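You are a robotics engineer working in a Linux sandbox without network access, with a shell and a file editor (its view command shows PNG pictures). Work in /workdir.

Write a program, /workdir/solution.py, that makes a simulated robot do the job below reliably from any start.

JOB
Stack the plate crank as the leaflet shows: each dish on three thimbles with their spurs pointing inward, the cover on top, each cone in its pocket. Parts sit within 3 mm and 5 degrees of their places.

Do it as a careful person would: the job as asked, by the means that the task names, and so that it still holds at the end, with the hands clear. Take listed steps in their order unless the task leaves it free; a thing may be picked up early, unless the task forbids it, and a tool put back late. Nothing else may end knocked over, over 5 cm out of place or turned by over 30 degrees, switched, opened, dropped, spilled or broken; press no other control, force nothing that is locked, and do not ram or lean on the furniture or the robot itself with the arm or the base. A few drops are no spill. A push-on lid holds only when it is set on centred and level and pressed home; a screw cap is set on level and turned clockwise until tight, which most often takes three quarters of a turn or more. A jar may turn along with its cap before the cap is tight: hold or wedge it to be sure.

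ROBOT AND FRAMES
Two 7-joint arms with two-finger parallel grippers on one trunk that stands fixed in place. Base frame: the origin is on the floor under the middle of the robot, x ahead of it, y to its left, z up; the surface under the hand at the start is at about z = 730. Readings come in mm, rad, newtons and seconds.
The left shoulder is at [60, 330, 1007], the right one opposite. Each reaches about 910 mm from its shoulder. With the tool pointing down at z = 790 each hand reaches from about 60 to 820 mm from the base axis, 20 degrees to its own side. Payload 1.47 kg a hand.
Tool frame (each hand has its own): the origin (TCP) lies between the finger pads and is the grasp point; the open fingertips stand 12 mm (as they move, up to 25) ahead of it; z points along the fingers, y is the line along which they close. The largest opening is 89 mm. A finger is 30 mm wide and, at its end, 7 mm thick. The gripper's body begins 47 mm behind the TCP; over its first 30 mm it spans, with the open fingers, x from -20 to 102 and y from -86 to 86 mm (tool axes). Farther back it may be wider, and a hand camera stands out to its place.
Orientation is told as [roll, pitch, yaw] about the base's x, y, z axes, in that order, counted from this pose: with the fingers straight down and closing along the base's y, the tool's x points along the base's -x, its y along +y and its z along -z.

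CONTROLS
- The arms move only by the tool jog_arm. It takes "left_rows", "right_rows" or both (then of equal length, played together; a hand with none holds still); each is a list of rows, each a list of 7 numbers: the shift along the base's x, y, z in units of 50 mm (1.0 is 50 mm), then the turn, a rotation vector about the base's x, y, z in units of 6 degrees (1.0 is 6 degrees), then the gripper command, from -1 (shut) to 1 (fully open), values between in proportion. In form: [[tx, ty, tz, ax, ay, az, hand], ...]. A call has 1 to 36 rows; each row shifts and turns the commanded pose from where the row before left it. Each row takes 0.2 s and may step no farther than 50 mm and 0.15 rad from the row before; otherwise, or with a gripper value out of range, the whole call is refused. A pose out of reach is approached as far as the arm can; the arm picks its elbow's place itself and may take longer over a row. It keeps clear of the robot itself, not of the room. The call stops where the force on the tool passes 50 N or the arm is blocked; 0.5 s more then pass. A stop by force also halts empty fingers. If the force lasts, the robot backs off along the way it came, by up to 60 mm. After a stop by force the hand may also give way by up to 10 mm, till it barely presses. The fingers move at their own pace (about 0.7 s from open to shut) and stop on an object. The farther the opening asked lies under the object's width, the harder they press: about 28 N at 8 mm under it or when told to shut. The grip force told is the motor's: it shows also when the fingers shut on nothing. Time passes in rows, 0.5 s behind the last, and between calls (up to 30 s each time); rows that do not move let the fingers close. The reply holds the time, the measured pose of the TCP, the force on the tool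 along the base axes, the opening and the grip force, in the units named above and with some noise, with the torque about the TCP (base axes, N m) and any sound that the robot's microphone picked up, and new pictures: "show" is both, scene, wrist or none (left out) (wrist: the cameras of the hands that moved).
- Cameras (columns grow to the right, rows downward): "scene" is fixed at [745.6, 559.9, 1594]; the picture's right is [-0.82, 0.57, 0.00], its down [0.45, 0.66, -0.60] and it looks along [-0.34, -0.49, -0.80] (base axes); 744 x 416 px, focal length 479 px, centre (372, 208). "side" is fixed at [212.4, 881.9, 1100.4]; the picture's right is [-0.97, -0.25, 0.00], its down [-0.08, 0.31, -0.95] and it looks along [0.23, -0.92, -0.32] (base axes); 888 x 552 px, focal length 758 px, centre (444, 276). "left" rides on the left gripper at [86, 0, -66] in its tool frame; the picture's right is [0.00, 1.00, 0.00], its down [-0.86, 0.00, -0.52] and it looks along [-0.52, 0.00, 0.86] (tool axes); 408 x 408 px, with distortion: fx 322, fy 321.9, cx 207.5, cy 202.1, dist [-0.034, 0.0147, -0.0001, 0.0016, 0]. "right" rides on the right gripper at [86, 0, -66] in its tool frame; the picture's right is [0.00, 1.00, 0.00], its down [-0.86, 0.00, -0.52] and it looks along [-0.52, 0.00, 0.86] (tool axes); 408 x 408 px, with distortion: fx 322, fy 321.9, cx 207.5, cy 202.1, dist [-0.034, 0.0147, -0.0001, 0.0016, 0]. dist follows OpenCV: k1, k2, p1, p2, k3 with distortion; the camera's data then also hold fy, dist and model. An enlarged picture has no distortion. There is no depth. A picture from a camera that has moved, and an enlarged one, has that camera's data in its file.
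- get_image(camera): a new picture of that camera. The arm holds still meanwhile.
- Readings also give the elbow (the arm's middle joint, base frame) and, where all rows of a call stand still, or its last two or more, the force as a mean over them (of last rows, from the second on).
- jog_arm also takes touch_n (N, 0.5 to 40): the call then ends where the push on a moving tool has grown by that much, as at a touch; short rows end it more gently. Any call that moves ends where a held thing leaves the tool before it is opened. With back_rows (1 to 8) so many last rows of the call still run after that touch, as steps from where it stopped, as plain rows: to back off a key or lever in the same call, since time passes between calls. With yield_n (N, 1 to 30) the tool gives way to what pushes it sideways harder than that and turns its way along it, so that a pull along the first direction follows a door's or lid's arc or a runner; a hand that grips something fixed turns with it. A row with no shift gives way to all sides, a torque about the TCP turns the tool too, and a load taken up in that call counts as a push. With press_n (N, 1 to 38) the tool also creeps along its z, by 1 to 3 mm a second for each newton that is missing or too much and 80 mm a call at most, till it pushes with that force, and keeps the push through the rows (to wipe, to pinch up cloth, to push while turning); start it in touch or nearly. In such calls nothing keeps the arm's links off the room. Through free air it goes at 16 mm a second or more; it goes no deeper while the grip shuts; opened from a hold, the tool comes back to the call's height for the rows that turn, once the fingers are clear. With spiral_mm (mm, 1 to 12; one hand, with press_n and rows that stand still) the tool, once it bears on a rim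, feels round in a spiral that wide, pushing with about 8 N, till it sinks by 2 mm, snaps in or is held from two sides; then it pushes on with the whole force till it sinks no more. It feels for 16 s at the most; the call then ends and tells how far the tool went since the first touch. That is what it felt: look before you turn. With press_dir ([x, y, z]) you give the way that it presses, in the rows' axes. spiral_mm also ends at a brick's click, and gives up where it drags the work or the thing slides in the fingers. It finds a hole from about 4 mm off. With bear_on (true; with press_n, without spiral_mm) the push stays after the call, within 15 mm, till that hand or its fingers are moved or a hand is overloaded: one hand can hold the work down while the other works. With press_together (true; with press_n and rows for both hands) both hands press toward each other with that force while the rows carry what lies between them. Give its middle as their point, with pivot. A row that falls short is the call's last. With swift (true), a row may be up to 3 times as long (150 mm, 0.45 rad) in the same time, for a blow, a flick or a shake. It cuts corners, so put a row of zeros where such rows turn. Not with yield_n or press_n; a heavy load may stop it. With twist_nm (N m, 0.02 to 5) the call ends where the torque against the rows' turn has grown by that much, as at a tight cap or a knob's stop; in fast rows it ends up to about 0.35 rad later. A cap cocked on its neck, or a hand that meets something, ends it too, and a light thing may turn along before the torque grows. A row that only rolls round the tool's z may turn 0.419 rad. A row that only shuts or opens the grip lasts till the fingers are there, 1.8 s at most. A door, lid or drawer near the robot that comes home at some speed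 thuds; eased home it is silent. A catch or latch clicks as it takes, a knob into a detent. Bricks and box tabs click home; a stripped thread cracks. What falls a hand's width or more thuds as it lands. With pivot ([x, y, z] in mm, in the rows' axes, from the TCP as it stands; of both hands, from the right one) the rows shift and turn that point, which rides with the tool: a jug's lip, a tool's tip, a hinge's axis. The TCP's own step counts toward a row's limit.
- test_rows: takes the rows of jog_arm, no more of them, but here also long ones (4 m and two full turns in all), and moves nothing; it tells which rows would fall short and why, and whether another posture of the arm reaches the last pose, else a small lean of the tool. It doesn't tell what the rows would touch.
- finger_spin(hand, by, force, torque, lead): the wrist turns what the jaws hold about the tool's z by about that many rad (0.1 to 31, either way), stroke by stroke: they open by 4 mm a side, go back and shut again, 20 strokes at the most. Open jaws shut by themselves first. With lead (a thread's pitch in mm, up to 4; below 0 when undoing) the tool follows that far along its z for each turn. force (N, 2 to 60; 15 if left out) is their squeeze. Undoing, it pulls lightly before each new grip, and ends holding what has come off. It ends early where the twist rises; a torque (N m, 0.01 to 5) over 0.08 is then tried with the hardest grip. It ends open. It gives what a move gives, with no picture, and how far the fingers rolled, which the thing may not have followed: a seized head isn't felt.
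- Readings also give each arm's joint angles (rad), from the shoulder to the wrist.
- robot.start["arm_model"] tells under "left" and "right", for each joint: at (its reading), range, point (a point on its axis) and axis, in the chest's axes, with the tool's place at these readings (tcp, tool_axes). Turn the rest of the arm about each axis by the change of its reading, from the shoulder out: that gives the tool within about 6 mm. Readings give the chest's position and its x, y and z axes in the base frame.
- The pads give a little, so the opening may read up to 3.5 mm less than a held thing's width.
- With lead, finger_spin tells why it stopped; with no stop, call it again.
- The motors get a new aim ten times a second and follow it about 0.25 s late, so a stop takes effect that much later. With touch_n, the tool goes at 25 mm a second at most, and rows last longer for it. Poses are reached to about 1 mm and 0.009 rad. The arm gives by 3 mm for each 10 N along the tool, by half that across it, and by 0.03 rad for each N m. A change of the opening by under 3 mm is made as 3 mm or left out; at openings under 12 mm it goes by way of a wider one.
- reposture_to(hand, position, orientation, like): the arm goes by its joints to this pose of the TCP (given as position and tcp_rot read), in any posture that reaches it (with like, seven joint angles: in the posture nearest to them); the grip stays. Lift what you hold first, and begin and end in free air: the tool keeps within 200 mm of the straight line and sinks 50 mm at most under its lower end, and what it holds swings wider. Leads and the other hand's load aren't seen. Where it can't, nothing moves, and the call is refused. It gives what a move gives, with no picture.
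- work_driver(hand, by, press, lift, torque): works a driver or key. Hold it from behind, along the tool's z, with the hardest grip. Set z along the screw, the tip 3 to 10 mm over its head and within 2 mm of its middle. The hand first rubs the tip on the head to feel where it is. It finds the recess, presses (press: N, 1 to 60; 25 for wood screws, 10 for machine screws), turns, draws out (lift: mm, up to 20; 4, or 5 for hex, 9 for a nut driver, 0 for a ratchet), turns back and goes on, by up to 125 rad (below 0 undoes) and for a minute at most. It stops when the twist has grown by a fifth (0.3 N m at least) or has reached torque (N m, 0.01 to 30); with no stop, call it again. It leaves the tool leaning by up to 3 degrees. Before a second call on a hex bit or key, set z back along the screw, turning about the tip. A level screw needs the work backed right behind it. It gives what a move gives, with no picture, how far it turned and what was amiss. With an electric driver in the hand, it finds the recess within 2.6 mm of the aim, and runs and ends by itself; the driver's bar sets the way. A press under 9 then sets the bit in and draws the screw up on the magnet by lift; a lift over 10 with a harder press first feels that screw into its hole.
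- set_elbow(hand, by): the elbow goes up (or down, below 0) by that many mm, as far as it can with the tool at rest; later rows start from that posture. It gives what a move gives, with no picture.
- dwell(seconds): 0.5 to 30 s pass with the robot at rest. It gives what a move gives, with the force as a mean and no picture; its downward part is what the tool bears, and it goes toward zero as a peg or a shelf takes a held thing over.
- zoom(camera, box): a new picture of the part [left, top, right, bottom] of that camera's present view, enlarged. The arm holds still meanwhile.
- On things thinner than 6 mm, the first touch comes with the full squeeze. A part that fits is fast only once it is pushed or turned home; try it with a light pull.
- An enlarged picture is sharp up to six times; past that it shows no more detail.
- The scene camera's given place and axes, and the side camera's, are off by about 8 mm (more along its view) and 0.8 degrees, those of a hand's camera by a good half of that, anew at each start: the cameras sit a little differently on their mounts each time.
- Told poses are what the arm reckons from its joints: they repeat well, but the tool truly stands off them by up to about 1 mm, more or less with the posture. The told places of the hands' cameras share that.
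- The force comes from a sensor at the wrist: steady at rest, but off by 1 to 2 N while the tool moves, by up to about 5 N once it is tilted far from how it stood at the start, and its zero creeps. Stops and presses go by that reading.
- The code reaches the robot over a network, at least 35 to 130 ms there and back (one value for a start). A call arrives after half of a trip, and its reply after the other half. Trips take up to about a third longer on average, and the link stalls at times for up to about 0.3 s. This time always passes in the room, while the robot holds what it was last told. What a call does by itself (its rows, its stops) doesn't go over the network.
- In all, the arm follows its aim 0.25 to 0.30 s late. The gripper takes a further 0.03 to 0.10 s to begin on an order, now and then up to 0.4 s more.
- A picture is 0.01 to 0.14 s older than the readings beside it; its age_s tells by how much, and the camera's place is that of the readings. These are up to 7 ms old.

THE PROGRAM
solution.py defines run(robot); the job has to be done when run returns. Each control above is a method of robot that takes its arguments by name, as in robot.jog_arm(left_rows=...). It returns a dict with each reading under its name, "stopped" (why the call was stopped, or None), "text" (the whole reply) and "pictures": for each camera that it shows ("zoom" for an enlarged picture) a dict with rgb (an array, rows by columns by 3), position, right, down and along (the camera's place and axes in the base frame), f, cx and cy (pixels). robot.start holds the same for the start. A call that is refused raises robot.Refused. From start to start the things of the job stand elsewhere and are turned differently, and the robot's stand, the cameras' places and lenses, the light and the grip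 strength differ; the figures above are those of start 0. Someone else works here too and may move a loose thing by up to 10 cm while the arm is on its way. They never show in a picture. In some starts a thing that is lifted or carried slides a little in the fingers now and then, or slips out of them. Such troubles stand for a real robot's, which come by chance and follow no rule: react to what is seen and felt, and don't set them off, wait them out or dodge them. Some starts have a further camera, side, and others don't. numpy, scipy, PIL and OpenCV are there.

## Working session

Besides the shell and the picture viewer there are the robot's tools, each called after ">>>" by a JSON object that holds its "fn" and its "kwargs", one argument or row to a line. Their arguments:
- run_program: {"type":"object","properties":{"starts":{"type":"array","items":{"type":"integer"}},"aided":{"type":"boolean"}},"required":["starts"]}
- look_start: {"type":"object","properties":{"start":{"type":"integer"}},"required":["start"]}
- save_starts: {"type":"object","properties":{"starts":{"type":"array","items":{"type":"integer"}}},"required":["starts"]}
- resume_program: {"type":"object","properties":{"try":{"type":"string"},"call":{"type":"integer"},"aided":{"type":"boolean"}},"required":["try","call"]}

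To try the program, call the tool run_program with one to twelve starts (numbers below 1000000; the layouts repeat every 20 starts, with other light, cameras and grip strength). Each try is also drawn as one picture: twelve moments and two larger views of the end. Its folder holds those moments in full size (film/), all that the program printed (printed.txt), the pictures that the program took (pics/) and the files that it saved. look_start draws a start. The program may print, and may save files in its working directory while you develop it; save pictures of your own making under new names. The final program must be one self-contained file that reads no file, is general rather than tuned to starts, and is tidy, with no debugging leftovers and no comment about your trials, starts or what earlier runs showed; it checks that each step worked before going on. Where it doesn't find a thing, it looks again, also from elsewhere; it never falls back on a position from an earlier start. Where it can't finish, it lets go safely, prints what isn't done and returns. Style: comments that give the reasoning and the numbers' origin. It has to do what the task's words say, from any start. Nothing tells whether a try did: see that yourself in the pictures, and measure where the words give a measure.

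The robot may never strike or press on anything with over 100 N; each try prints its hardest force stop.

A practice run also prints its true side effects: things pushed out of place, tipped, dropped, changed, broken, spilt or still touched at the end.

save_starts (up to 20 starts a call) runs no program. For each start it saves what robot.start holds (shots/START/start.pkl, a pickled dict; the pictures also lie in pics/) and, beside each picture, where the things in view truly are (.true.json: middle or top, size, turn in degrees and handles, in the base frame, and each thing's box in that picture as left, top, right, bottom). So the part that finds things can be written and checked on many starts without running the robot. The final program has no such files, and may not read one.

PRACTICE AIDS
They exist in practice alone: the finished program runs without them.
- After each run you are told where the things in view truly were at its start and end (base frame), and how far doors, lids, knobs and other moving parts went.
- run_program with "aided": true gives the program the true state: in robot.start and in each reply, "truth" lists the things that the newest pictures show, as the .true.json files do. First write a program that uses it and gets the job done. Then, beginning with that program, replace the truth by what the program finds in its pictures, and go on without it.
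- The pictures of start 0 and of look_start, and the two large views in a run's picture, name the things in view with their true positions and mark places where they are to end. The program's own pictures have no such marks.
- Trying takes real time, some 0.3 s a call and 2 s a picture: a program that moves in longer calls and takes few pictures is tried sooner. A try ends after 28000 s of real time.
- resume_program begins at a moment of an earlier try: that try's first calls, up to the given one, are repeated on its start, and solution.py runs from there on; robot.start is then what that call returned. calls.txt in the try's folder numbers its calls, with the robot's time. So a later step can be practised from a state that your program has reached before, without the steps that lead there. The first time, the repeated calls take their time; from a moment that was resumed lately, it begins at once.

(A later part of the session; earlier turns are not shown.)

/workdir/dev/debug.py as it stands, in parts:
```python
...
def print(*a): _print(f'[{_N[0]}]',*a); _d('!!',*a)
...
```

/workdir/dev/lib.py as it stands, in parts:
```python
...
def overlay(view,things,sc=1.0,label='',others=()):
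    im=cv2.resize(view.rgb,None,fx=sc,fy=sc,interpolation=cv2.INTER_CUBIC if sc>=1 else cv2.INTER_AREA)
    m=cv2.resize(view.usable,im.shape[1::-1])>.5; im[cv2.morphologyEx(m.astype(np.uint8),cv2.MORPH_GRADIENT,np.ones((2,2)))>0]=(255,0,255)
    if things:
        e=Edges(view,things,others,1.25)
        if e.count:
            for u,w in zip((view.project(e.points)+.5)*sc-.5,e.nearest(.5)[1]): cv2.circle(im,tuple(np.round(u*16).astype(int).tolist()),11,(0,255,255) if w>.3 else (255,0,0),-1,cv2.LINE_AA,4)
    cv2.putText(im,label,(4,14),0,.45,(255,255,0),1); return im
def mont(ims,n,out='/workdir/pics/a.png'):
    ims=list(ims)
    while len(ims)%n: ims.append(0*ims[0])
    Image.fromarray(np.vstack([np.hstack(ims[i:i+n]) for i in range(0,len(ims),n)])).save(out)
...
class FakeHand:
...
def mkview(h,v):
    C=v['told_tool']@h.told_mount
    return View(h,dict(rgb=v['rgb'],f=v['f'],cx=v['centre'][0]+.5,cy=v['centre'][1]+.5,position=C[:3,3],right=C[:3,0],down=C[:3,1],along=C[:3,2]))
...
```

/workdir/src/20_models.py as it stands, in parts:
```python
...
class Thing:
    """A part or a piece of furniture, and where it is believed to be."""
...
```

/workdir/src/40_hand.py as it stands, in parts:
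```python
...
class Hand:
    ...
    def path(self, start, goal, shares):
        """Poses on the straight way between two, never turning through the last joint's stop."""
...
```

```bash
cd /workdir && cat runs/012_start1/debug.txt | cut -c1-200 | awk -F'[][ ]' '$2>=63 && $2<=530' | grep -v 'fingers 32' | grep -v 'measure_held.*0.2s$' | cut -c1-150 | head -215
```

```text
[63 97s] plan thimble (381.1,-100.5,741.7) y70.8 t0.0 left cost 0.1 w22 az-45 lean0 at[ 0.  0. 37.] tw 79/-126 0.1s
[66 111s]   sight v19 thimble q0.11 (374.6,-100.1,742.2) y73.4 t0.0 d(-6.6,0.3,0.2|0.0,-0.0,2.6) 0.4s
[73 118s] stock 1s blue dish [269. 407. 743.], green dish [417. 205. 741.], white dish [417. 364. 742.], pink dish [292. 205. 742.], cover [520. 285. 
[73 118s] !! Trying again: the thimble isn't where it was seen.
[75 120s] plan thimble (467.4,-109.0,742.0) y58.9 t0.1 left cost 0.1 w22 az-45 lean0 at[ 0.  0. 37.] tw 61/-126 0.1s
[78 123s]   sight v23 thimble q0.74 (465.8,-109.9,742.1) y60.0 t0.0 d(-1.6,-0.9,0.1|-0.0,-0.0,1.1) 0.4s
[80 128s]   feel False d(-0.4,-0.3,-0.1|0.0,-0.1,0.0) [-0.4 -0.1 -0.1] 35.6
[81 129s]   fingers 0 21.6 [-0.2  0.1  0.4]
[85 136s]   measure_held v24 thimble q0.59 (388.6,90.3,802.9) y-116.9 t0.3 d(-0.1,-0.6,0.3|0.2,0.2,0.3) 0.0s
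[85 136s]   measure_stack v24 base q0.72 L379 (361.1,38.9,742.4) y2.6 t0.0 d(-0.4,-0.1,0.4|-0.0,-0.0,0.0)
[87 141s]   feel True d(0.1,-0.2,2.3|-0.1,0.2,-0.0) [-0.4  0.2  1.1] 21.6
[90 142s]   measure_stack v25 base q0.77 L372 (361.7,39.2,742.0) y2.4 t0.0 d(0.2,0.2,0.0|-0.0,0.0,-0.2)
[90 142s]   check v25 thimble q0.78 (387.5,89.9,758.6) y-117.8 t0.2 d(-1.0,-0.7,0.5|-0.1,-0.2,-0.2) 0.0s
[91 142s] plan thimble (249.1,-167.0,741.7) y105.7 t0.0 left cost 0.1 w22 az-75 lean0 at[ 0.  0. 37.] tw 100/-22 0.0s
[95 151s]   sight v26 thimble q0.64 (247.4,-167.5,742.2) y105.4 t0.1 d(-1.8,-0.5,0.2|0.0,-0.1,-0.3) 0.4s
[97 155s]   feel False d(0.3,0.8,-0.2|-0.1,-0.1,0.1) [ 0.4 -0.2  0.3] 36.8
[98 156s]   fingers 0 22.0 [-0.3  0.2  0. ]
[102 162s]   measure_held v27 thimble q0.65 (303.6,35.6,802.5) y2.7 t0.4 d(0.7,0.1,0.3|-0.0,-0.1,0.1) 0.0s
[102 162s]   measure_stack v27 base q0.76 L254 (360.7,39.4,741.6) y2.6 t0.0 d(-0.7,0.4,-0.4|0.0,-0.0,0.0)
[104 166s]   feel True d(0.3,0.6,2.9|-0.0,-0.1,-0.4) [0.  0.3 0.7] 22.0
[107 168s]   measure_stack v28 base q0.89 L159 (361.1,38.9,742.2) y2.5 t0.0 d(-0.4,-0.1,0.2|0.0,-0.0,-0.1)
[107 168s]   check v28 thimble q0.69 (302.5,36.2,758.6) y2.2 t0.1 d(-0.6,-0.2,0.4|0.0,0.1,-0.3) 0.0s
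[108 168s] plan thimble (361.8,-217.1,741.8) y-126.6 t0.1 left cost 0.1 w22 az75 lean0 at[ 0.  0. 37.] tw 10/-117 0.1s
[112 172s]   sight v29 thimble q0.70 (360.3,-217.5,742.1) y-127.0 t0.0 d(-1.5,-0.4,0.1|-0.0,-0.0,-0.5) 0.3s
[114 177s]   feel False d(-0.1,-0.1,-0.3|0.1,0.2,0.0) [-0.3  0.2  0.2] 36.8
[115 178s]   fingers 0 22.0 [-0.1  0.2  0.3]
[119 184s]   measure_held v30 thimble q0.53 (393.4,-9.9,802.8) y117.9 t0.4 d(0.9,-0.2,0.1|0.3,0.5,-4.9) 0.0s
[119 184s]   measure_held v30 thimble q0.62 (393.4,-10.0,802.9) y122.3 t0.2 d(-0.0,-0.0,0.0|-0.1,-0.0,-0.1) 0.0s
[119 184s]   measure_stack v30 base q0.72 L532 (361.3,39.1,742.5) y2.4 t0.0 d(-0.1,0.1,0.5|0.0,-0.0,-0.1)
[121 188s]   feel True d(0.1,-0.6,2.5|0.1,-0.2,-0.2) [-0.1  0.2  0.6] 22.0
[124 190s]   measure_stack v31 base q0.82 L376 (362.2,39.2,742.1) y2.4 t0.0 d(0.8,0.2,0.1|0.0,-0.0,-0.1)
[124 190s]   check v31 thimble q0.77 (392.8,-10.1,758.7) y122.5 t0.2 d(-0.6,-0.3,0.5|0.1,-0.2,0.0) 0.0s
[125 190s] short row 9 (row 9: the arm would meet the robot's body; short by 11.0 mm and 0.0 rad; another posture of the arm reaches the last pose)
[126 190s] short row 9 (row 9: the arm would meet the robot's body; short by 11.0 mm and 0.0 rad; another posture of the arm reaches the last pose)
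[127 190s] short row 6 (row 6: the arm would meet the robot's body; short by 11.0 mm and 0.0 rad; another posture of the arm reaches the last pose)
[128 190s] short row 6 (row 6: the arm would meet the robot's body; short by 11.0 mm and 0.0 rad; another posture of the arm reaches the last pose)
[129 190s] short row 6 (row 6: the arm would meet the robot's body; short by 11.0 mm and 0.0 rad; another posture of the arm reaches the last pose)
[130 190s] short row 7, 8 (row 7: joint 2, 4 at its end (1 is at the shoulder); short by 36.0 mm and 0.0 rad; another posture of the arm reaches the l
[131 190s] plan blue dish (269.3,407.2,742.6) y0.0 t0.1 left cost 0.9 w8 az90 lean-10 at[41.  4. 35.] tw -42/22 0.4s
[135 198s]   sight v32 blue dish q0.94 (267.1,407.1,741.7) y-120.0 t0.2 d(-2.2,-0.1,-0.3|-0.1,-0.1,-0.0) 0.0s
[137 203s]   feel False d(1.1,0.2,0.2|-0.1,-0.0,0.1) [-0.7  0.1  0.1] 24.8
[138 204s]   fingers 0 7.2 [-0.9  0.2  0.1]
[143 210s]   measure_held v33 blue dish q0.71 (361.7,38.1,812.4) y-117.3 t0.3 d(1.5,0.2,0.9|0.3,0.0,-0.0) 0.0s
[143 210s]   measure_stack v33 base q0.62 L377 (360.9,38.6,741.9) y2.1 t0.0 d(-0.5,-0.4,-0.1|0.0,-0.0,-0.4)
[145 217s]   feel False d(-0.1,0.1,-0.4|-0.1,0.2,-0.1) [-0.8  0.   0.4] 7.2
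[146 218s]   fingers 18 18.4 [-0.7  0.2  0.4]
[148 219s]   measure_stack v34 base q0.66 L488 (361.1,38.6,742.2) y2.3 t0.0 d(-0.4,-0.4,0.2|0.0,-0.0,-0.3)
[148 219s]   check v34 blue dish q0.85 (360.6,37.4,767.2) y-117.7 t0.2 d(-0.5,-1.2,-0.1|-0.1,-0.1,0.0) 0.0s
[149 219s] plan thimble (304.9,-226.0,741.7) y128.8 t0.0 left cost 0.0 w22 az60 lean0 at[ 0.  0. 37.] tw -105/-21 0.1s
[153 226s]   sight v35 thimble q0.72 (303.4,-226.3,742.2) y128.6 t0.0 d(-1.6,-0.2,0.2|-0.0,0.0,-0.2) 0.3s
[155 230s]   feel False d(-1.3,-1.1,-0.5|-0.1,0.0,0.4) [-0.8  0.2  0.6] 36.4
[156 231s]   fingers 0 21.6 [-1.   0.3  0.6]
[160 237s]   measure_held v36 thimble q0.70 (388.4,90.9,831.9) y-118.4 t0.3 d(0.2,0.5,-0.1|-0.0,0.2,-0.9) 0.0s
[160 237s]   measure_stack v36 base q0.71 L751 (361.5,37.0,743.1) y3.1 t0.0 d(0.1,-2.0,1.1|0.0,-0.0,0.6)
[162 242s]   feel True d(0.6,1.3,2.1|-0.3,-0.1,-0.1) [-0.7  0.7  0.8] 21.6
[165 244s]   measure_stack v37 base q0.75 L378 (361.1,37.6,742.9) y2.5 t0.0 d(-0.3,-1.4,0.9|0.0,-0.0,-0.0)
[165 244s]   check v37 thimble q0.64 (388.0,89.4,788.4) y-117.9 t0.2 d(0.1,0.4,-0.5|0.1,-0.1,-0.4) 0.0s
[166 244s] plan thimble (465.7,-229.1,742.5) y132.8 t0.1 right cost 0.1 w22 az-45 lean0 at[ 0.  0. 37.] tw 74/-99 0.0s
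[171 254s]   sight v38 thimble q0.79 (463.6,-229.2,742.3) y133.2 t0.0 d(-2.0,-0.0,0.3|0.0,-0.0,0.5) 0.4s
[173 259s]   feel False d(-0.4,0.3,-0.0|-0.0,0.0,0.0) [-0.2 -0.1  0. ] 36.4
[174 260s]   fingers 0 21.6 [-0.2 -0.1 -0.1]
[178 266s]   measure_held v39 thimble q0.61 (304.2,37.9,832.7) y2.8 t0.4 d(-0.8,0.6,0.1|-0.1,0.3,0.1) 0.0s
[178 266s]   measure_stack v39 base q0.72 L592 (360.7,38.3,741.4) y1.8 t0.0 d(-0.7,-0.6,-0.6|0.0,-0.0,-0.8)
[180 270s]   feel True d(0.3,-0.2,3.6|-0.2,-0.3,-0.1) [-0.5  0.1 -0.2] 21.6
[183 272s]   measure_stack v40 base q0.76 L319 (360.9,38.4,741.4) y1.9 t0.0 d(-0.6,-0.6,-0.6|0.0,-0.0,-0.6)
[183 272s]   check v40 thimble q0.62 (304.3,36.3,787.5) y2.1 t0.5 d(1.4,-0.1,0.1|-0.4,-0.3,0.1) 0.0s
[184 272s] plan thimble (287.1,-288.9,742.0) y-152.8 t0.0 right cost 0.4 w22 az-90 lean0 at[ 0.  0. 37.] tw 107/-11 0.4s
[188 280s]   sight v41 thimble q0.81 (284.5,-289.0,742.2) y-152.7 t0.0 d(-2.6,-0.1,0.2|0.0,0.0,0.0) 0.4s
[190 285s]   feel False d(0.7,0.0,-0.4|0.5,-0.2,-0.1) [-0.1 -0.3  0.1] 36.8
[191 286s]   fingers 0 22.0 [-0.1 -0.3  0. ]
[195 292s]   measure_held v42 thimble q0.59 (392.8,-9.0,834.1) y123.1 t0.3 d(-0.8,-0.4,0.2|0.1,-0.2,0.5) 0.0s
[195 292s]   measure_stack v42 base q0.65 L832 (360.5,38.3,741.8) y2.6 t0.0 d(-0.9,-0.7,-0.2|0.0,0.0,0.1)
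[197 296s]   feel True d(0.5,-0.2,2.9|0.1,0.0,0.0) [-0.2 -0.2  0.1] 22.0
[200 298s]   measure_stack v43 base q0.72 L435 (360.5,38.3,741.7) y3.0 t0.0 d(-0.9,-0.7,-0.3|0.0,0.0,0.4)
[200 298s]   check v43 thimble q0.63 (392.7,-9.9,787.7) y122.3 t0.2 d(0.6,0.5,0.0|-0.1,-0.2,-0.7) 0.0s
[201 298s] plan green dish (416.8,204.5,741.5) y-0.0 t0.3 right cost 0.0 w8 az-90 lean0 at[41.  0. 32.] tw 31/-23 0.3s
[205 303s]   sight v44 green dish q0.95 (414.7,204.8,741.8) y180.0 t0.2 d(-2.1,0.3,-0.2|-0.1,-0.2,0.0) 0.0s
[207 307s]   feel False d(0.3,0.1,0.3|-0.4,-0.2,-0.1) [-0.3 -0.2  0.1] 24.8
[208 308s]   fingers 0 7.6 [ 0.  -0.2 -0.1]
[213 314s]   measure_held v45 green dish q0.81 (361.8,40.0,842.1) y122.4 t0.4 d(-0.2,-0.3,0.3|0.1,0.1,-0.0) 0.0s
[213 314s]   measure_stack v45 base q0.69 L805 (361.4,38.9,743.5) y2.6 t0.0 d(-0.1,-0.0,1.5|0.0,0.0,-0.0)
[215 320s]   feel False d(-0.3,0.1,0.5|-0.4,-0.1,0.3) [ 0.1  0.2 -0.9] 7.6
[216 321s]   fingers 18 18.8 [-0.1  0.3 -0.1]
[218 322s]   measure_stack v46 base q0.59 L910 (361.4,38.7,742.7) y2.8 t0.0 d(-0.1,-0.3,0.7|0.0,0.0,0.2)
[218 322s]   check v46 green dish q0.83 (362.2,40.4,796.7) y122.8 t0.5 d(0.8,1.7,-1.0|0.5,-0.2,-0.0) 0.0s
[218 322s] !! Trying again: the green dish sits 2.2 mm and 0.5 degrees off its place (edges matched: 83%).
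[220 324s] plan green dish (362.2,40.4,796.7) y122.8 t0.5 right cost 0.0 w8 az90 lean0 at[41.  0. 32.] tw 60/45 0.2s
[223 328s]   sight v47 green dish q0.91 (361.7,39.8,796.9) y17.8 t0.3 d(-0.5,-0.5,0.1|-0.3,0.0,0.0) 0.0s
[225 332s]   feel False d(-0.7,0.3,-0.2|-0.3,-0.1,-0.1) [-0.4 -0.1  0. ] 24.8
[226 333s]   fingers 0 7.6 [-0.5 -0.5  0.1]
[229 335s]   measure_held v48 green dish q0.89 (360.8,39.9,842.0) y2.6 t0.2 d(-0.1,-0.7,-0.2|-0.3,0.0,0.0) 0.0s
[229 335s]   measure_stack v48 base q0.68 L1492 (361.0,38.4,742.5) y2.8 t0.1 d(-0.5,-0.6,0.5|0.1,0.0,0.3)
[231 342s]   feel False d(0.6,-0.3,1.3|-0.1,0.1,0.1) [-0.2  0.4 -1.2] 7.6
[231 342s] !! The green dish stopped 1.9 mm above its seat; aiming again.
[233 343s]   measure_held v49 green dish q0.88 (361.3,39.9,841.5) y2.1 t0.7 d(0.0,-0.0,-0.1|-0.0,-0.2,-0.0) 0.0s
[233 343s]   measure_stack v49 base q0.68 L1510 (361.0,38.5,742.8) y2.8 t0.1 d(-0.4,-0.5,0.8|0.1,0.0,0.3)
[235 349s]   feel False d(-0.0,0.7,-0.7|-0.2,-0.0,0.1) [-0.3  0.2 -1.2] 7.6
[236 350s]   fingers 18 18.8 [-0.4  0.2  0. ]
[238 351s]   measure_stack v50 base q0.60 L1094 (361.3,38.1,742.0) y2.8 t0.0 d(-0.1,-0.9,-0.0|0.0,-0.0,0.3)
[238 351s]   check v50 green dish q0.89 (361.3,40.3,796.8) y2.8 t0.3 d(0.0,2.3,-0.2|-0.1,-0.2,0.0) 0.0s
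[238 351s] !! Trying again: the green dish sits 2.3 mm and 0.3 degrees off its place (edges matched: 89%).
[240 353s] plan green dish (361.3,40.3,796.8) y2.8 t0.3 right cost 0.0 w8 az90 lean0 at[41.  0. 32.] tw 59/45 0.2s
[243 355s]   sight v51 green dish q0.91 (361.3,40.3,796.9) y17.8 t0.3 d(-0.0,0.0,0.1|0.0,-0.1,-0.0) 0.0s
[245 359s]   feel False d(0.2,-0.2,0.4|0.3,0.1,0.3) [ 0.3  0.4 -0.2] 24.8
[246 360s]   fingers 0 7.2 [ 0.2  0.4 -0.1]
[249 362s]   measure_held v52 green dish q0.88 (361.4,38.3,841.5) y2.7 t0.2 d(-0.3,-1.2,-0.2|-0.3,-0.2,-0.0) 0.0s
[249 362s]   measure_stack v52 base q0.68 L1508 (361.0,38.4,742.3) y2.9 t0.1 d(-0.5,-0.6,0.3|0.1,0.0,0.3)
[251 369s]   feel False d(-0.4,0.3,-0.9|-0.1,-0.1,-0.1) [-0.5  0.  -0.3] 7.2
[252 370s]   fingers 18 18.4 [-0.2 -0.3  0.1]
[254 371s]   measure_stack v53 base q0.61 L1069 (361.2,37.9,742.1) y2.8 t0.0 d(-0.3,-1.0,0.1|0.0,-0.0,0.2)
[254 371s]   check v53 green dish q0.90 (360.7,39.6,796.8) y2.8 t0.2 d(-0.5,1.7,-0.3|-0.1,-0.2,-0.0) 0.0s
[255 371s] plan thimble (286.2,-289.6,742.0) y-153.2 t0.0 right cost 0.1 w22 az75 lean0 at[ 0.  0. 37.] tw -88/-94 0.0s
[258 379s]   sight v54 thimble q0.09 (283.3,-282.2,742.3) y-159.0 t0.0 d(-2.9,7.4,0.3|-0.0,-0.0,-5.8) 0.4s
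[265 386s] stock 1s white dish [417. 364. 742.], pink dish [292. 205. 742.], cover [520. 285. 743.], orange cone [ 507. -302.  742.], purple cone [ 55
[265 386s] !! Trying again: the thimble isn't where it was seen.
[267 388s] plan thimble (276.2,-87.9,742.2) y-175.7 t0.0 right cost 0.1 w22 az-75 lean0 at[ 0.  0. 37.] tw 61/116 0.1s
[270 394s]   sight v58 thimble q0.69 (275.0,-88.1,742.1) y-175.5 t0.0 d(-1.2,-0.2,0.1|-0.0,0.0,0.2) 0.4s
[272 399s]   feel False d(-0.6,0.2,0.5|0.3,0.2,0.2) [-0.4  0.  -0.7] 35.6
[273 400s]   fingers 0 22.0 [-0.3 -0.3 -0.4]
[277 405s]   measure_held v59 thimble q0.59 (388.1,90.8,864.0) y-116.7 t0.7 d(0.4,-0.2,0.2|0.4,0.6,1.0) 0.0s
[277 405s]   measure_stack v59 base q0.67 L1159 (361.5,39.2,741.7) y2.4 t0.1 d(0.0,0.2,-0.3|-0.0,-0.0,-0.2)
[279 409s]   feel True d(0.1,0.1,2.9|0.0,0.2,0.2) [-0.2 -0.5  0.3] 22.0
[282 411s]   measure_stack v60 base q0.71 L905 (361.7,39.4,741.7) y2.2 t0.0 d(0.2,0.4,-0.3|-0.0,-0.0,-0.4)
[282 411s]   check v60 thimble q0.66 (388.8,90.6,818.1) y-118.4 t0.2 d(0.1,-0.0,0.4|0.0,-0.1,-0.6) 0.0s
[283 411s] plan thimble (374.6,-313.1,742.6) y-151.5 t0.0 right cost 0.0 w22 az60 lean0 at[ 0.  0. 37.] tw -95/6 0.0s
[288 422s]   sight v61 thimble q0.69 (374.1,-312.5,742.1) y-152.2 t0.0 d(-0.5,0.7,0.1|-0.0,-0.0,-0.7) 0.4s
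[290 427s]   feel False d(1.2,-0.1,-0.4|-0.1,-0.2,-0.1) [-0.6 -0.6 -0.3] 36.8
[291 428s]   fingers 0 22.0 [-0.1 -0.3  0. ]
[295 435s]   measure_held v62 thimble q0.65 (303.1,37.3,862.6) y1.8 t0.8 d(0.1,-0.4,0.0|-0.3,-0.5,-0.7) 0.0s
[295 435s]   measure_stack v62 base q0.60 L573 (360.9,39.6,741.3) y3.2 t0.0 d(-0.6,0.6,-0.7|-0.0,-0.0,0.7)
[297 439s]   feel True d(0.6,0.1,3.4|0.0,0.2,0.2) [-0.4 -0.1  0. ] 22.0
[300 441s]   measure_stack v63 base q0.64 L369 (360.7,40.0,741.1) y3.2 t0.0 d(-0.7,1.1,-0.9|-0.0,-0.0,0.6)
[300 441s]   check v63 thimble q0.67 (303.2,37.1,817.3) y3.2 t0.2 d(0.5,0.3,0.2|0.1,-0.2,0.1) 0.0s
[301 441s] plan thimble (570.7,-296.1,742.6) y-111.6 t0.0 right cost 0.4 w22 az30 lean0 at[ 0.  0. 37.] tw -85/109 0.1s
[305 448s]   sight v64 thimble q0.72 (570.2,-295.7,742.2) y-112.1 t0.0 d(-0.5,0.4,0.2|-0.0,0.0,-0.5) 0.4s
[307 453s]   feel False d(0.4,-0.4,0.2|0.2,0.0,-0.0) [-0.4 -0.2 -0.6] 35.6
[308 454s]   fingers 0 22.0 [-0.1 -0.4 -0.3]
[312 463s]   measure_held v65 thimble q0.55 (393.2,-8.8,862.4) y123.1 t0.3 d(-0.0,0.2,0.1|0.1,0.3,0.8) 0.0s
[312 463s]   measure_stack v65 base q0.70 L983 (360.8,39.6,742.2) y2.0 t0.1 d(-0.6,0.7,0.2|-0.0,-0.1,-0.6)
[314 468s]   feel True d(0.4,-0.2,2.8|-0.3,0.1,0.1) [-0.1 -0.3  0.2] 22.0
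[317 470s]   measure_stack v66 base q0.76 L674 (360.1,39.8,743.0) y2.1 t0.1 d(-1.4,0.8,1.0|-0.0,-0.0,-0.4)
[317 470s]   check v66 thimble q0.69 (391.6,-10.3,819.3) y121.7 t0.1 d(0.7,-1.1,0.2|0.0,-0.1,-0.5) 0.0s
[318 470s] plan pink dish (291.7,204.8,742.0) y0.0 t0.2 right cost 0.0 w8 az-90 lean0 at[41.  0. 32.] tw -11/-23 0.3s
[322 476s]   sight v67 pink dish q0.94 (290.2,204.8,742.1) y150.0 t0.1 d(-1.5,0.0,0.1|-0.1,-0.1,-0.0) 0.0s
[324 480s]   feel False d(0.6,-0.2,0.6|-0.3,0.0,0.1) [-0.6  0.2 -0.3] 24.8
[325 481s]   fingers 0 7.2 [-0.8  0.5 -0.1]
[330 486s]   measure_held v68 pink dish q0.79 (362.9,40.5,872.4) y122.3 t0.3 d(1.3,0.7,0.4|0.1,0.2,0.0) 0.0s
[330 486s]   measure_stack v68 base q0.58 L1119 (361.2,39.3,742.1) y2.7 t0.1 d(-0.2,0.3,0.1|-0.0,-0.0,0.2)
[332 493s]   feel False d(-0.3,-0.3,1.3|-0.1,-0.1,0.0) [ 0.  -0.2 -1. ] 7.2
[332 493s] !! The pink dish stopped 1.9 mm above its seat; aiming again.
[334 494s]   measure_held v69 pink dish q0.80 (361.4,40.2,872.5) y122.3 t0.6 d(0.1,0.0,-0.1|0.0,-0.1,0.0) 0.0s
[334 494s]   measure_stack v69 base q0.58 L1157 (361.3,39.4,742.2) y2.8 t0.1 d(-0.2,0.4,0.2|-0.1,-0.0,0.2)
[336 501s]   feel False d(0.1,0.7,1.0|-0.1,0.2,0.0) [-0.2  0.1 -1.1] 7.2
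[336 501s] !! The pink dish stopped 1.6 mm above its seat; aiming again.
[338 502s]   measure_held v70 pink dish q0.81 (361.7,39.4,871.9) y122.2 t0.5 d(-0.0,-0.0,-0.1|0.1,0.1,0.0) 0.0s
[338 502s]   measure_stack v70 base q0.57 L1145 (361.3,39.4,742.1) y2.8 t0.1 d(-0.2,0.4,0.1|-0.1,-0.0,0.2)
[340 508s]   feel False d(-0.2,0.2,0.0|-0.1,0.1,0.1) [-0.3 -0.3 -0.9] 7.2
[341 509s]   fingers 18 18.4 [-0.3 -0.2 -0.2]
[343 510s]   measure_stack v71 base q0.62 L1263 (361.3,39.5,742.3) y2.7 t0.1 d(-0.1,0.6,0.3|-0.1,-0.0,0.1)
[343 510s]   check v71 pink dish q0.84 (361.7,40.7,827.1) y122.7 t0.4 d(0.4,1.1,-0.2|0.2,-0.3,0.0) 0.0s
[344 510s] plan thimble (287.2,-377.3,742.3) y-135.7 t0.1 right cost 0.1 w22 az75 lean0 at[ 0.  0. 37.] tw -49/-94 0.0s
[347 516s]   sight v72 thimble q0.72 (286.0,-376.2,742.1) y-135.7 t0.0 d(-1.2,1.1,0.1|-0.0,-0.0,-0.0) 0.4s
[349 521s]   feel False d(-0.2,-0.6,-0.9|-0.4,-0.1,-0.1) [-0.4 -0.2 -0.5] 36.4
[350 522s]   fingers 0 22.0 [-0.2 -0.3 -0.2]
[354 527s]   measure_held v73 thimble q0.63 (388.7,92.1,893.7) y-117.7 t0.3 d(-0.6,0.4,0.1|-0.2,0.1,-0.1) 0.0s
[354 527s]   measure_stack v73 base q0.56 L761 (361.1,40.0,741.3) y2.5 t0.0 d(-0.3,1.0,-0.7|-0.0,0.0,-0.0)
[356 532s]   feel True d(-0.5,0.3,3.3|-0.1,-0.2,-0.2) [-0.4 -0.4 -0.2] 22.0
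[359 534s]   measure_stack v74 base q0.53 L572 (361.5,39.6,741.7) y2.2 t0.0 d(0.1,0.7,-0.3|-0.0,0.0,-0.4)
[359 534s]   check v74 thimble q0.65 (388.9,92.0,847.7) y-118.0 t0.5 d(0.3,1.0,0.0|-0.5,-0.2,-0.2) 0.0s
[360 534s] plan thimble (484.8,-373.9,742.5) y167.4 t0.0 right cost 0.1 w22 az75 lean0 at[ 0.  0. 37.] tw -112/21 0.1s
[364 539s]   sight v75 thimble q0.69 (484.2,-373.4,742.1) y167.4 t0.0 d(-0.7,0.5,0.1|-0.0,0.0,-0.1) 0.4s
[366 544s]   feel False d(-0.2,0.3,0.2|0.0,-0.0,-0.3) [-0.4  0.3  0.1] 36.8
[367 545s]   fingers 0 22.0 [-0.5  0.1 -0.2]
[371 553s]   measure_held v76 thimble q0.66 (303.5,38.0,893.4) y2.0 t0.4 d(0.1,0.0,0.1|0.1,-0.2,-0.1) 0.0s
[371 553s]   measure_stack v76 base q0.58 L706 (361.6,39.9,741.7) y3.0 t0.0 d(0.2,1.0,-0.3|-0.0,0.0,0.4)
[373 558s]   feel True d(0.4,0.2,3.0|-0.0,0.2,0.3) [ 0.1 -0.2  0.2] 22.0
[376 560s]   measure_stack v77 base q0.59 L546 (361.6,39.9,741.5) y3.1 t0.0 d(0.2,0.9,-0.5|-0.0,0.0,0.5)
[376 560s]   check v77 thimble q0.67 (304.3,37.5,847.6) y3.3 t0.3 d(0.5,0.6,0.1|-0.2,0.2,0.2) 0.0s
[377 560s] plan thimble (566.8,-390.8,742.9) y168.3 t0.0 right cost 0.1 w22 az-75 lean0 at[ 0.  0. 37.] tw 100/4 0.0s
[381 566s]   sight v78 thimble q0.77 (565.7,-391.1,742.4) y168.2 t0.1 d(-1.2,-0.3,0.4|0.0,-0.0,-0.1) 0.4s
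[383 570s]   feel False d(-0.4,0.5,0.2|-0.0,0.0,-0.0) [ 0.  -0.1 -0.8] 36.8
[384 571s]   fingers 0 22.0 [ 0.  -0.2 -0.7]
[388 577s]   measure_held v79 thimble q0.64 (392.3,-9.7,892.5) y122.7 t0.5 d(-0.5,-0.7,-0.4|0.1,-0.1,0.2) 0.0s
[388 577s]   measure_stack v79 base q0.55 L705 (362.1,40.2,741.9) y1.8 t0.0 d(0.6,1.2,-0.1|-0.0,-0.0,-0.7)
[390 581s]   feel True d(0.9,-0.6,3.1|0.1,0.1,-0.0) [-0.3 -0.5  0.5] 22.0
[393 583s]   measure_stack v80 base q0.60 L544 (361.7,39.9,741.7) y2.1 t0.0 d(0.3,0.9,-0.3|-0.0,-0.0,-0.5)
[393 583s]   check v80 thimble q0.65 (392.7,-8.9,847.7) y121.9 t0.6 d(0.2,0.3,-0.0|-0.4,-0.4,-0.1) 0.0s
[394 583s] short row 8, 9, 10, 11 (row 8: the arm would meet the other arm; short by 59.0 mm and 0.0 rad; no clear posture reaches the last pose from 
[395 583s] short row 12, 13, 14, 15 (row 12: the arm would meet the other arm; short by 31.0 mm and 0.262 rad; no clear posture reaches the last pose 
[396 583s] plan white dish (416.8,364.4,741.8) y0.0 t0.0 left cost 0.0 w8 az-90 lean0 at[41.  0. 32.] tw 84/75 0.2s
[401 592s]   sight v81 white dish q0.96 (415.4,364.5,741.7) y-180.0 t0.1 d(-1.4,0.1,-0.3|-0.0,-0.1,-0.0) 0.0s
[403 596s]   feel False d(-0.2,0.8,-0.2|0.4,-0.0,-0.0) [0.6 0.5 1.2] 24.8
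[404 598s]   fingers 0 7.6 [0.8 0.4 1.3]
[409 603s]   measure_held v82 white dish q0.72 (361.8,39.1,902.7) y122.7 t0.3 d(0.4,1.2,0.2|0.4,0.2,0.0) 0.0s
[409 603s]   measure_stack v82 base q0.62 L1447 (361.9,39.4,742.2) y2.4 t0.1 d(0.5,0.4,0.2|-0.1,0.0,-0.1)
[411 610s]   feel False d(0.3,0.1,-0.6|-0.1,-0.1,-0.1) [0.6 0.2 0.2] 7.6
[412 612s]   fingers 18 18.8 [0.6 0.3 1. ]
[414 612s]   measure_stack v83 base q0.61 L1428 (361.9,39.8,741.7) y2.3 t0.1 d(0.4,0.8,-0.3|-0.1,0.0,-0.3)
[414 612s]   check v83 white dish q0.86 (362.7,38.2,856.6) y122.3 t0.3 d(0.8,-1.8,-0.1|0.3,-0.2,-0.0) 0.0s
[414 612s] !! Trying again: the white dish sits 2.0 mm and 0.3 degrees off its place (edges matched: 86%).
[416 614s] plan white dish (362.7,38.2,856.6) y122.3 t0.3 left cost 0.0 w8 az-90 lean0 at[41.  0. 32.] tw 58/-47 0.3s
[419 616s]   sight v84 white dish q0.86 (362.6,37.8,856.7) y107.3 t0.2 d(-0.1,-0.4,0.1|-0.0,0.0,0.0) 0.0s
[421 620s]   feel False d(-0.2,-0.2,-0.1|-0.1,0.2,0.1) [0.6 0.1 1.2] 24.8
[422 622s]   fingers 0 7.2 [0.9 0.2 1.3]
[427 628s]   measure_held v85 white dish q0.78 (360.8,39.6,902.2) y2.4 t0.1 d(0.3,0.7,-0.1|0.3,-0.2,0.0) 0.0s
[427 628s]   measure_stack v85 base q0.65 L2080 (361.6,39.6,741.2) y2.4 t0.1 d(0.2,0.6,-0.8|-0.0,0.1,-0.2)
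[429 635s]   feel False d(0.8,-0.6,0.1|0.2,0.2,-0.1) [0.2 0.3 2. ] 7.2
[430 636s]   fingers 18 18.4 [0.4 0.4 1.7]
[432 637s]   measure_stack v86 base q0.63 L2044 (361.4,39.2,742.0) y2.5 t0.1 d(-0.0,0.2,-0.0|-0.1,0.0,-0.0)
[432 637s]   check v86 white dish q0.86 (361.7,38.3,856.7) y2.5 t0.0 d(0.2,-1.1,-0.3|0.1,-0.1,-0.0) 0.0s
[433 637s] plan cover (519.8,284.5,743.0) y-0.0 t0.1 left cost 0.0 w24 az0 lean0 at[ 0.  0. 36.] tw 6/47 0.1s
[436 641s]   sight v87 cover q0.75 (518.1,284.4,741.9) y0.0 t0.1 d(-1.7,-0.1,-0.1|-0.0,-0.1,0.0) 0.0s
[438 646s]   feel False d(-0.0,0.1,-0.0|0.1,-0.2,0.2) [0.4 0.3 1.4] 40.4
[439 647s]   fingers 0 26.0 [0.7 0.7 1.6]
[443 651s]   measure_held v88 cover q0.71 (361.7,37.1,923.2) y2.5 t0.3 d(-0.2,0.6,0.5|0.0,0.3,-0.2) 0.0s
```

View /workdir/runs/012_start1/film.png

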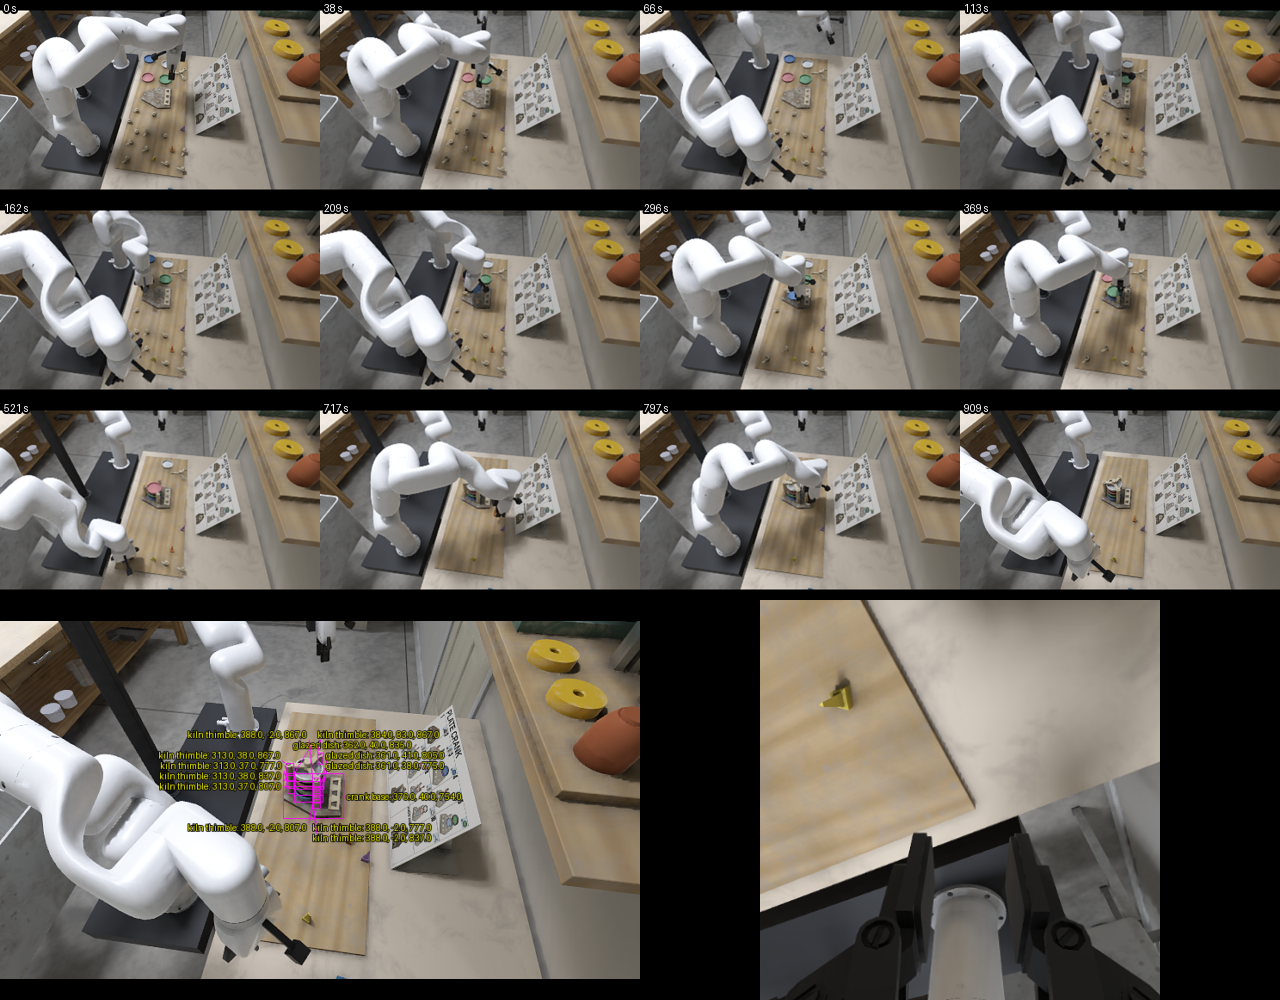

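```bash
cd /workdir && cat runs/012_start1/debug.txt | awk -F'[][ ]' '$2>=443 && $2<=500' | cut -c1-170
cat >> dev/lib.py <<'EOF'
def load(run):
    d=pickle.load(open(glob.glob(f'/workdir/runs/{run}*/debug.pkl')[0],'rb')); d['dir']=glob.glob(f'/workdir/runs/{run}*')[0]
    d['pics']=sorted(glob.glob(d['dir']+'/pics/*_zoom.png'),key=lambda p:int(os.path.basename(p).split('_')[0])); return d
def getview(d,n):
    v=dict(d['views'][n]); v['rgb']=np.array(Image.open(d['pics'][n]).convert('RGB'))
    h=FakeHand(dict(mount=v['mount'],told_mount=v['told_mount'],offset=v['offset'],cast=v['cast'])); h.opening=v['opening']; h.mount_doubt=1
    return mkview(h,v)
def show(run,ns,cols=3,size=600,raw=False):
    d=load(run); ims=[]
    for n in ns:
        v=getview(d,n); L=[l for l in d['log'] if l[1]==n]; last={}
        for l in L: last[l[0]]=l
        things=[Thing(k,p) for l in last.values() for k,p in l[3]]
        sc=size/v.rgb.shape[0]
        if raw: ims.append(cv2.resize(v.rgb,(size,size),interpolation=cv2.INTER_AREA))
        ims.append(overlay(v,things,sc,f'v{n} '+' '.join(f'{k} {l[2]:.2f}' for k,l in last.items()))[:size,:size])
    mont(ims,cols)
if __name__=='__main__' and len(sys.argv)>2 and sys.argv[0].endswith('lib.py'):
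    show(sys.argv[1],[int(a) for a in sys.argv[2].split(',')],*[int(a) for a in sys.argv[3:]])
EOF
ls runs/012_start1/pics/*zoom.png | wc -l; python3 -c "
import pickle;print(len(pickle.load(open('runs/012_start1/debug.pkl','rb'))['views']))"
```

```text
[443 651s]   measure_held v88 cover q0.71 (361.7,37.1,923.2) y2.5 t0.3 d(-0.2,0.6,0.5|0.0,0.3,-0.2) 0.0s
[443 651s]   measure_held v88 cover q0.71 (361.7,37.1,923.2) y2.5 t0.3 d(-0.2,0.6,0.6|0.0,0.3,-0.2) 0.5s
[443 651s]   measure_stack v88 base q0.55 L2354 (361.8,38.5,742.0) y2.7 t0.0 d(0.4,-0.5,0.0|0.0,0.0,0.1)
[445 656s]   feel True d(0.4,-0.4,3.2|0.3,0.1,-0.1) [0.4 0.8 1.7] 26.0
[446 657s]   fingers 34 34.8 [0.5 0.4 1.5]
[448 658s]   measure_stack v89 base q0.54 L1953 (361.6,38.3,741.3) y2.7 t0.1 d(0.2,-0.7,-0.7|0.1,0.0,0.1)
[448 658s]   check v89 cover q0.69 (361.8,38.1,877.8) y2.5 t0.0 d(0.1,-0.1,0.5|-0.1,-0.0,-0.2) 0.0s
[449 658s] short row 8, 9, 10, 11 (row 8: the arm would meet the other arm; short by 15.0 mm and 0.017 rad; no clear posture reaches the last pose from here; it does with
[450 658s] short row 8, 9 (row 8: the arm would meet the other arm; short by 15.0 mm and 0.017 rad; no clear posture reaches the last pose from here; it does with the too
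[451 658s] short row 8, 9, 10, 11 (row 8: the arm would meet the other arm; short by 15.0 mm and 0.017 rad; no clear posture reaches the last pose from here; it does with
[452 658s] plan orange cone (506.8,-302.3,742.5) y14.1 t0.1 right cost 1.7 w21 az-17 lean-8 at[17. -3. 34.] tw -7/-54 0.9s
[457 668s]   sight v90 orange cone q0.86 (504.6,-301.5,741.8) y15.6 t0.1 d(-2.2,0.8,-0.2|-0.1,0.1,1.5) 0.3s
[459 673s]   feel False d(-0.0,-0.5,0.0|-0.2,-0.3,0.0) [ 0.1 -0.4  0. ] 32.8
[460 674s]   fingers 0 21.2 [ 0.3 -0.4 -0.1]
[464 679s]   measure_held v91 orange cone q0.75 (448.8,0.3,803.4) y1.6 t0.2 d(-1.0,0.2,0.7|0.0,0.2,-0.9) 0.0s
[464 679s]   measure_held v91 orange cone q0.80 (450.2,-0.2,803.6) y4.5 t8.1 d(0.4,-0.3,1.0|-2.5,-7.4,1.7) 0.1s
[464 679s]   measure_stack v91 base q0.65 L1441 (359.8,39.4,740.9) y2.6 t0.0 d(-1.7,0.5,-1.1|0.0,0.0,0.0)
[464 679s] !! Trying again: the orange cone has shifted too far in the fingers.
[468 683s]   measure_held v92 orange cone q0.78 (475.3,-120.6,785.9) y1.6 t0.8 d(-1.1,0.0,-0.3|-0.1,1.0,1.4) 0.0s
[468 683s]   measure_held v92 orange cone q0.86 (474.7,-120.5,784.6) y2.8 t6.0 d(-1.8,0.1,-1.5|-2.3,-5.4,2.5) 0.1s
[468 683s]   measure_held v92 orange cone q0.86 (474.6,-120.6,784.6) y3.5 t6.5 d(-0.0,-0.1,-0.1|-0.3,-0.4,0.6) 0.0s
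[470 684s]   measure_held v93 orange cone q0.80 (477.1,-119.6,786.6) y0.2 t0.4 d(-0.0,-0.0,0.0|0.1,0.2,0.3) 0.0s
[470 684s]   measure_held v93 orange cone q0.81 (477.1,-119.5,786.7) y-0.1 t0.2 d(-0.0,-0.0,0.1|0.3,0.8,-0.0) 0.2s
[472 688s]   feel True d(-0.1,-0.0,2.7|-0.1,0.2,-0.2) [-0.6  0.   0. ] 21.2
[473 689s]   fingers 31 30.8 [-0.4 -0.3 -0.4]
[475 690s] plan orange cone (476.0,-120.9,742.0) y0.0 t0.0 right cost 1.7 w21 az17 lean-8 at[17.  3. 34.] tw -9/-19 1.1s
[479 694s]   sight v94 orange cone q0.84 (479.1,-120.9,741.6) y-7.2 t0.1 d(3.1,-0.0,-0.4|-0.0,0.1,-7.2) 0.3s
[481 699s]   feel False d(0.9,0.1,0.5|0.2,0.0,-0.0) [-0.1 -0.2 -0.3] 30.8
[482 700s]   fingers 0 21.2 [ 0.  -0.2 -0.2]
[486 704s]   measure_held v95 orange cone q0.81 (448.3,-0.9,802.9) y0.2 t0.2 d(-1.3,-0.7,0.6|-0.2,-0.0,-1.9) 0.0s
[486 704s]   measure_held v95 orange cone q0.81 (448.5,-0.8,803.1) y-0.4 t0.4 d(-1.1,-0.5,0.8|-0.3,0.4,-2.6) 0.1s
[486 704s]   measure_stack v95 base q0.68 L1236 (360.2,38.9,741.8) y2.6 t0.0 d(-1.2,-0.0,-0.2|-0.0,0.0,0.0)
[488 707s]   feel True d(-0.7,0.2,7.5|0.1,-0.1,-0.1) [-0.5  0.1 -0.3] 21.2
[488 707s] !! The orange cone stopped 5.0 mm above its seat; aiming again.
[490 708s]   measure_held v96 orange cone q0.81 (449.0,-0.2,803.4) y1.6 t0.4 d(-0.2,-0.0,-0.0|-0.0,-0.0,-0.8) 0.0s
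[490 708s]   measure_held v96 orange cone q0.82 (448.9,-0.2,803.3) y1.5 t0.5 d(-0.2,-0.0,-0.1|0.0,-0.1,-0.9) 0.1s
[490 708s]   measure_stack v96 base q0.67 L1268 (360.2,38.8,741.8) y2.5 t0.0 d(-1.2,-0.2,-0.2|-0.0,0.0,-0.0)
[492 711s]   feel True d(-0.2,-0.3,7.8|-0.2,0.2,0.2) [ 0.2 -0.3  0.3] 21.2
[492 711s] !! The orange cone stopped 5.3 mm above its seat; aiming again.
[494 712s]   measure_held v97 orange cone q0.83 (449.1,-0.2,803.1) y2.1 t0.6 d(-0.0,0.0,-0.0|0.0,-0.0,-0.1) 0.0s
[494 712s]   measure_held v97 orange cone q0.83 (449.1,-0.2,803.1) y2.0 t0.8 d(-0.1,-0.0,-0.1|0.1,-0.2,-0.1) 0.1s
[494 712s]   measure_stack v97 base q0.68 L1266 (360.3,39.1,741.8) y2.6 t0.0 d(-1.2,0.1,-0.2|-0.0,0.0,-0.0)
[496 715s]   feel True d(-0.6,-0.0,7.3|-0.3,0.2,0.1) [-0.4 -0.6  0.1] 21.2
[496 715s] !! The orange cone stopped 4.8 mm above its seat; aiming again.
[496 715s] !! Trying again: the orange cone won't go home.
[500 718s]   measure_held v98 orange cone q0.81 (500.7,-119.1,786.6) y0.8 t0.5 d(-0.5,-0.2,-0.2|0.0,0.2,0.9) 0.0s
[500 718s]   measure_held v98 orange cone q0.81 (500.4,-119.3,786.3) y1.3 t0.4 d(-0.7,-0.4,-0.5|0.1,-0.1,1.3) 0.1s
125
125
```

```bash
cd /workdir && python3 dev/lib.py 012 94,95,97 3 560 1
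```

```text
(no output)
```

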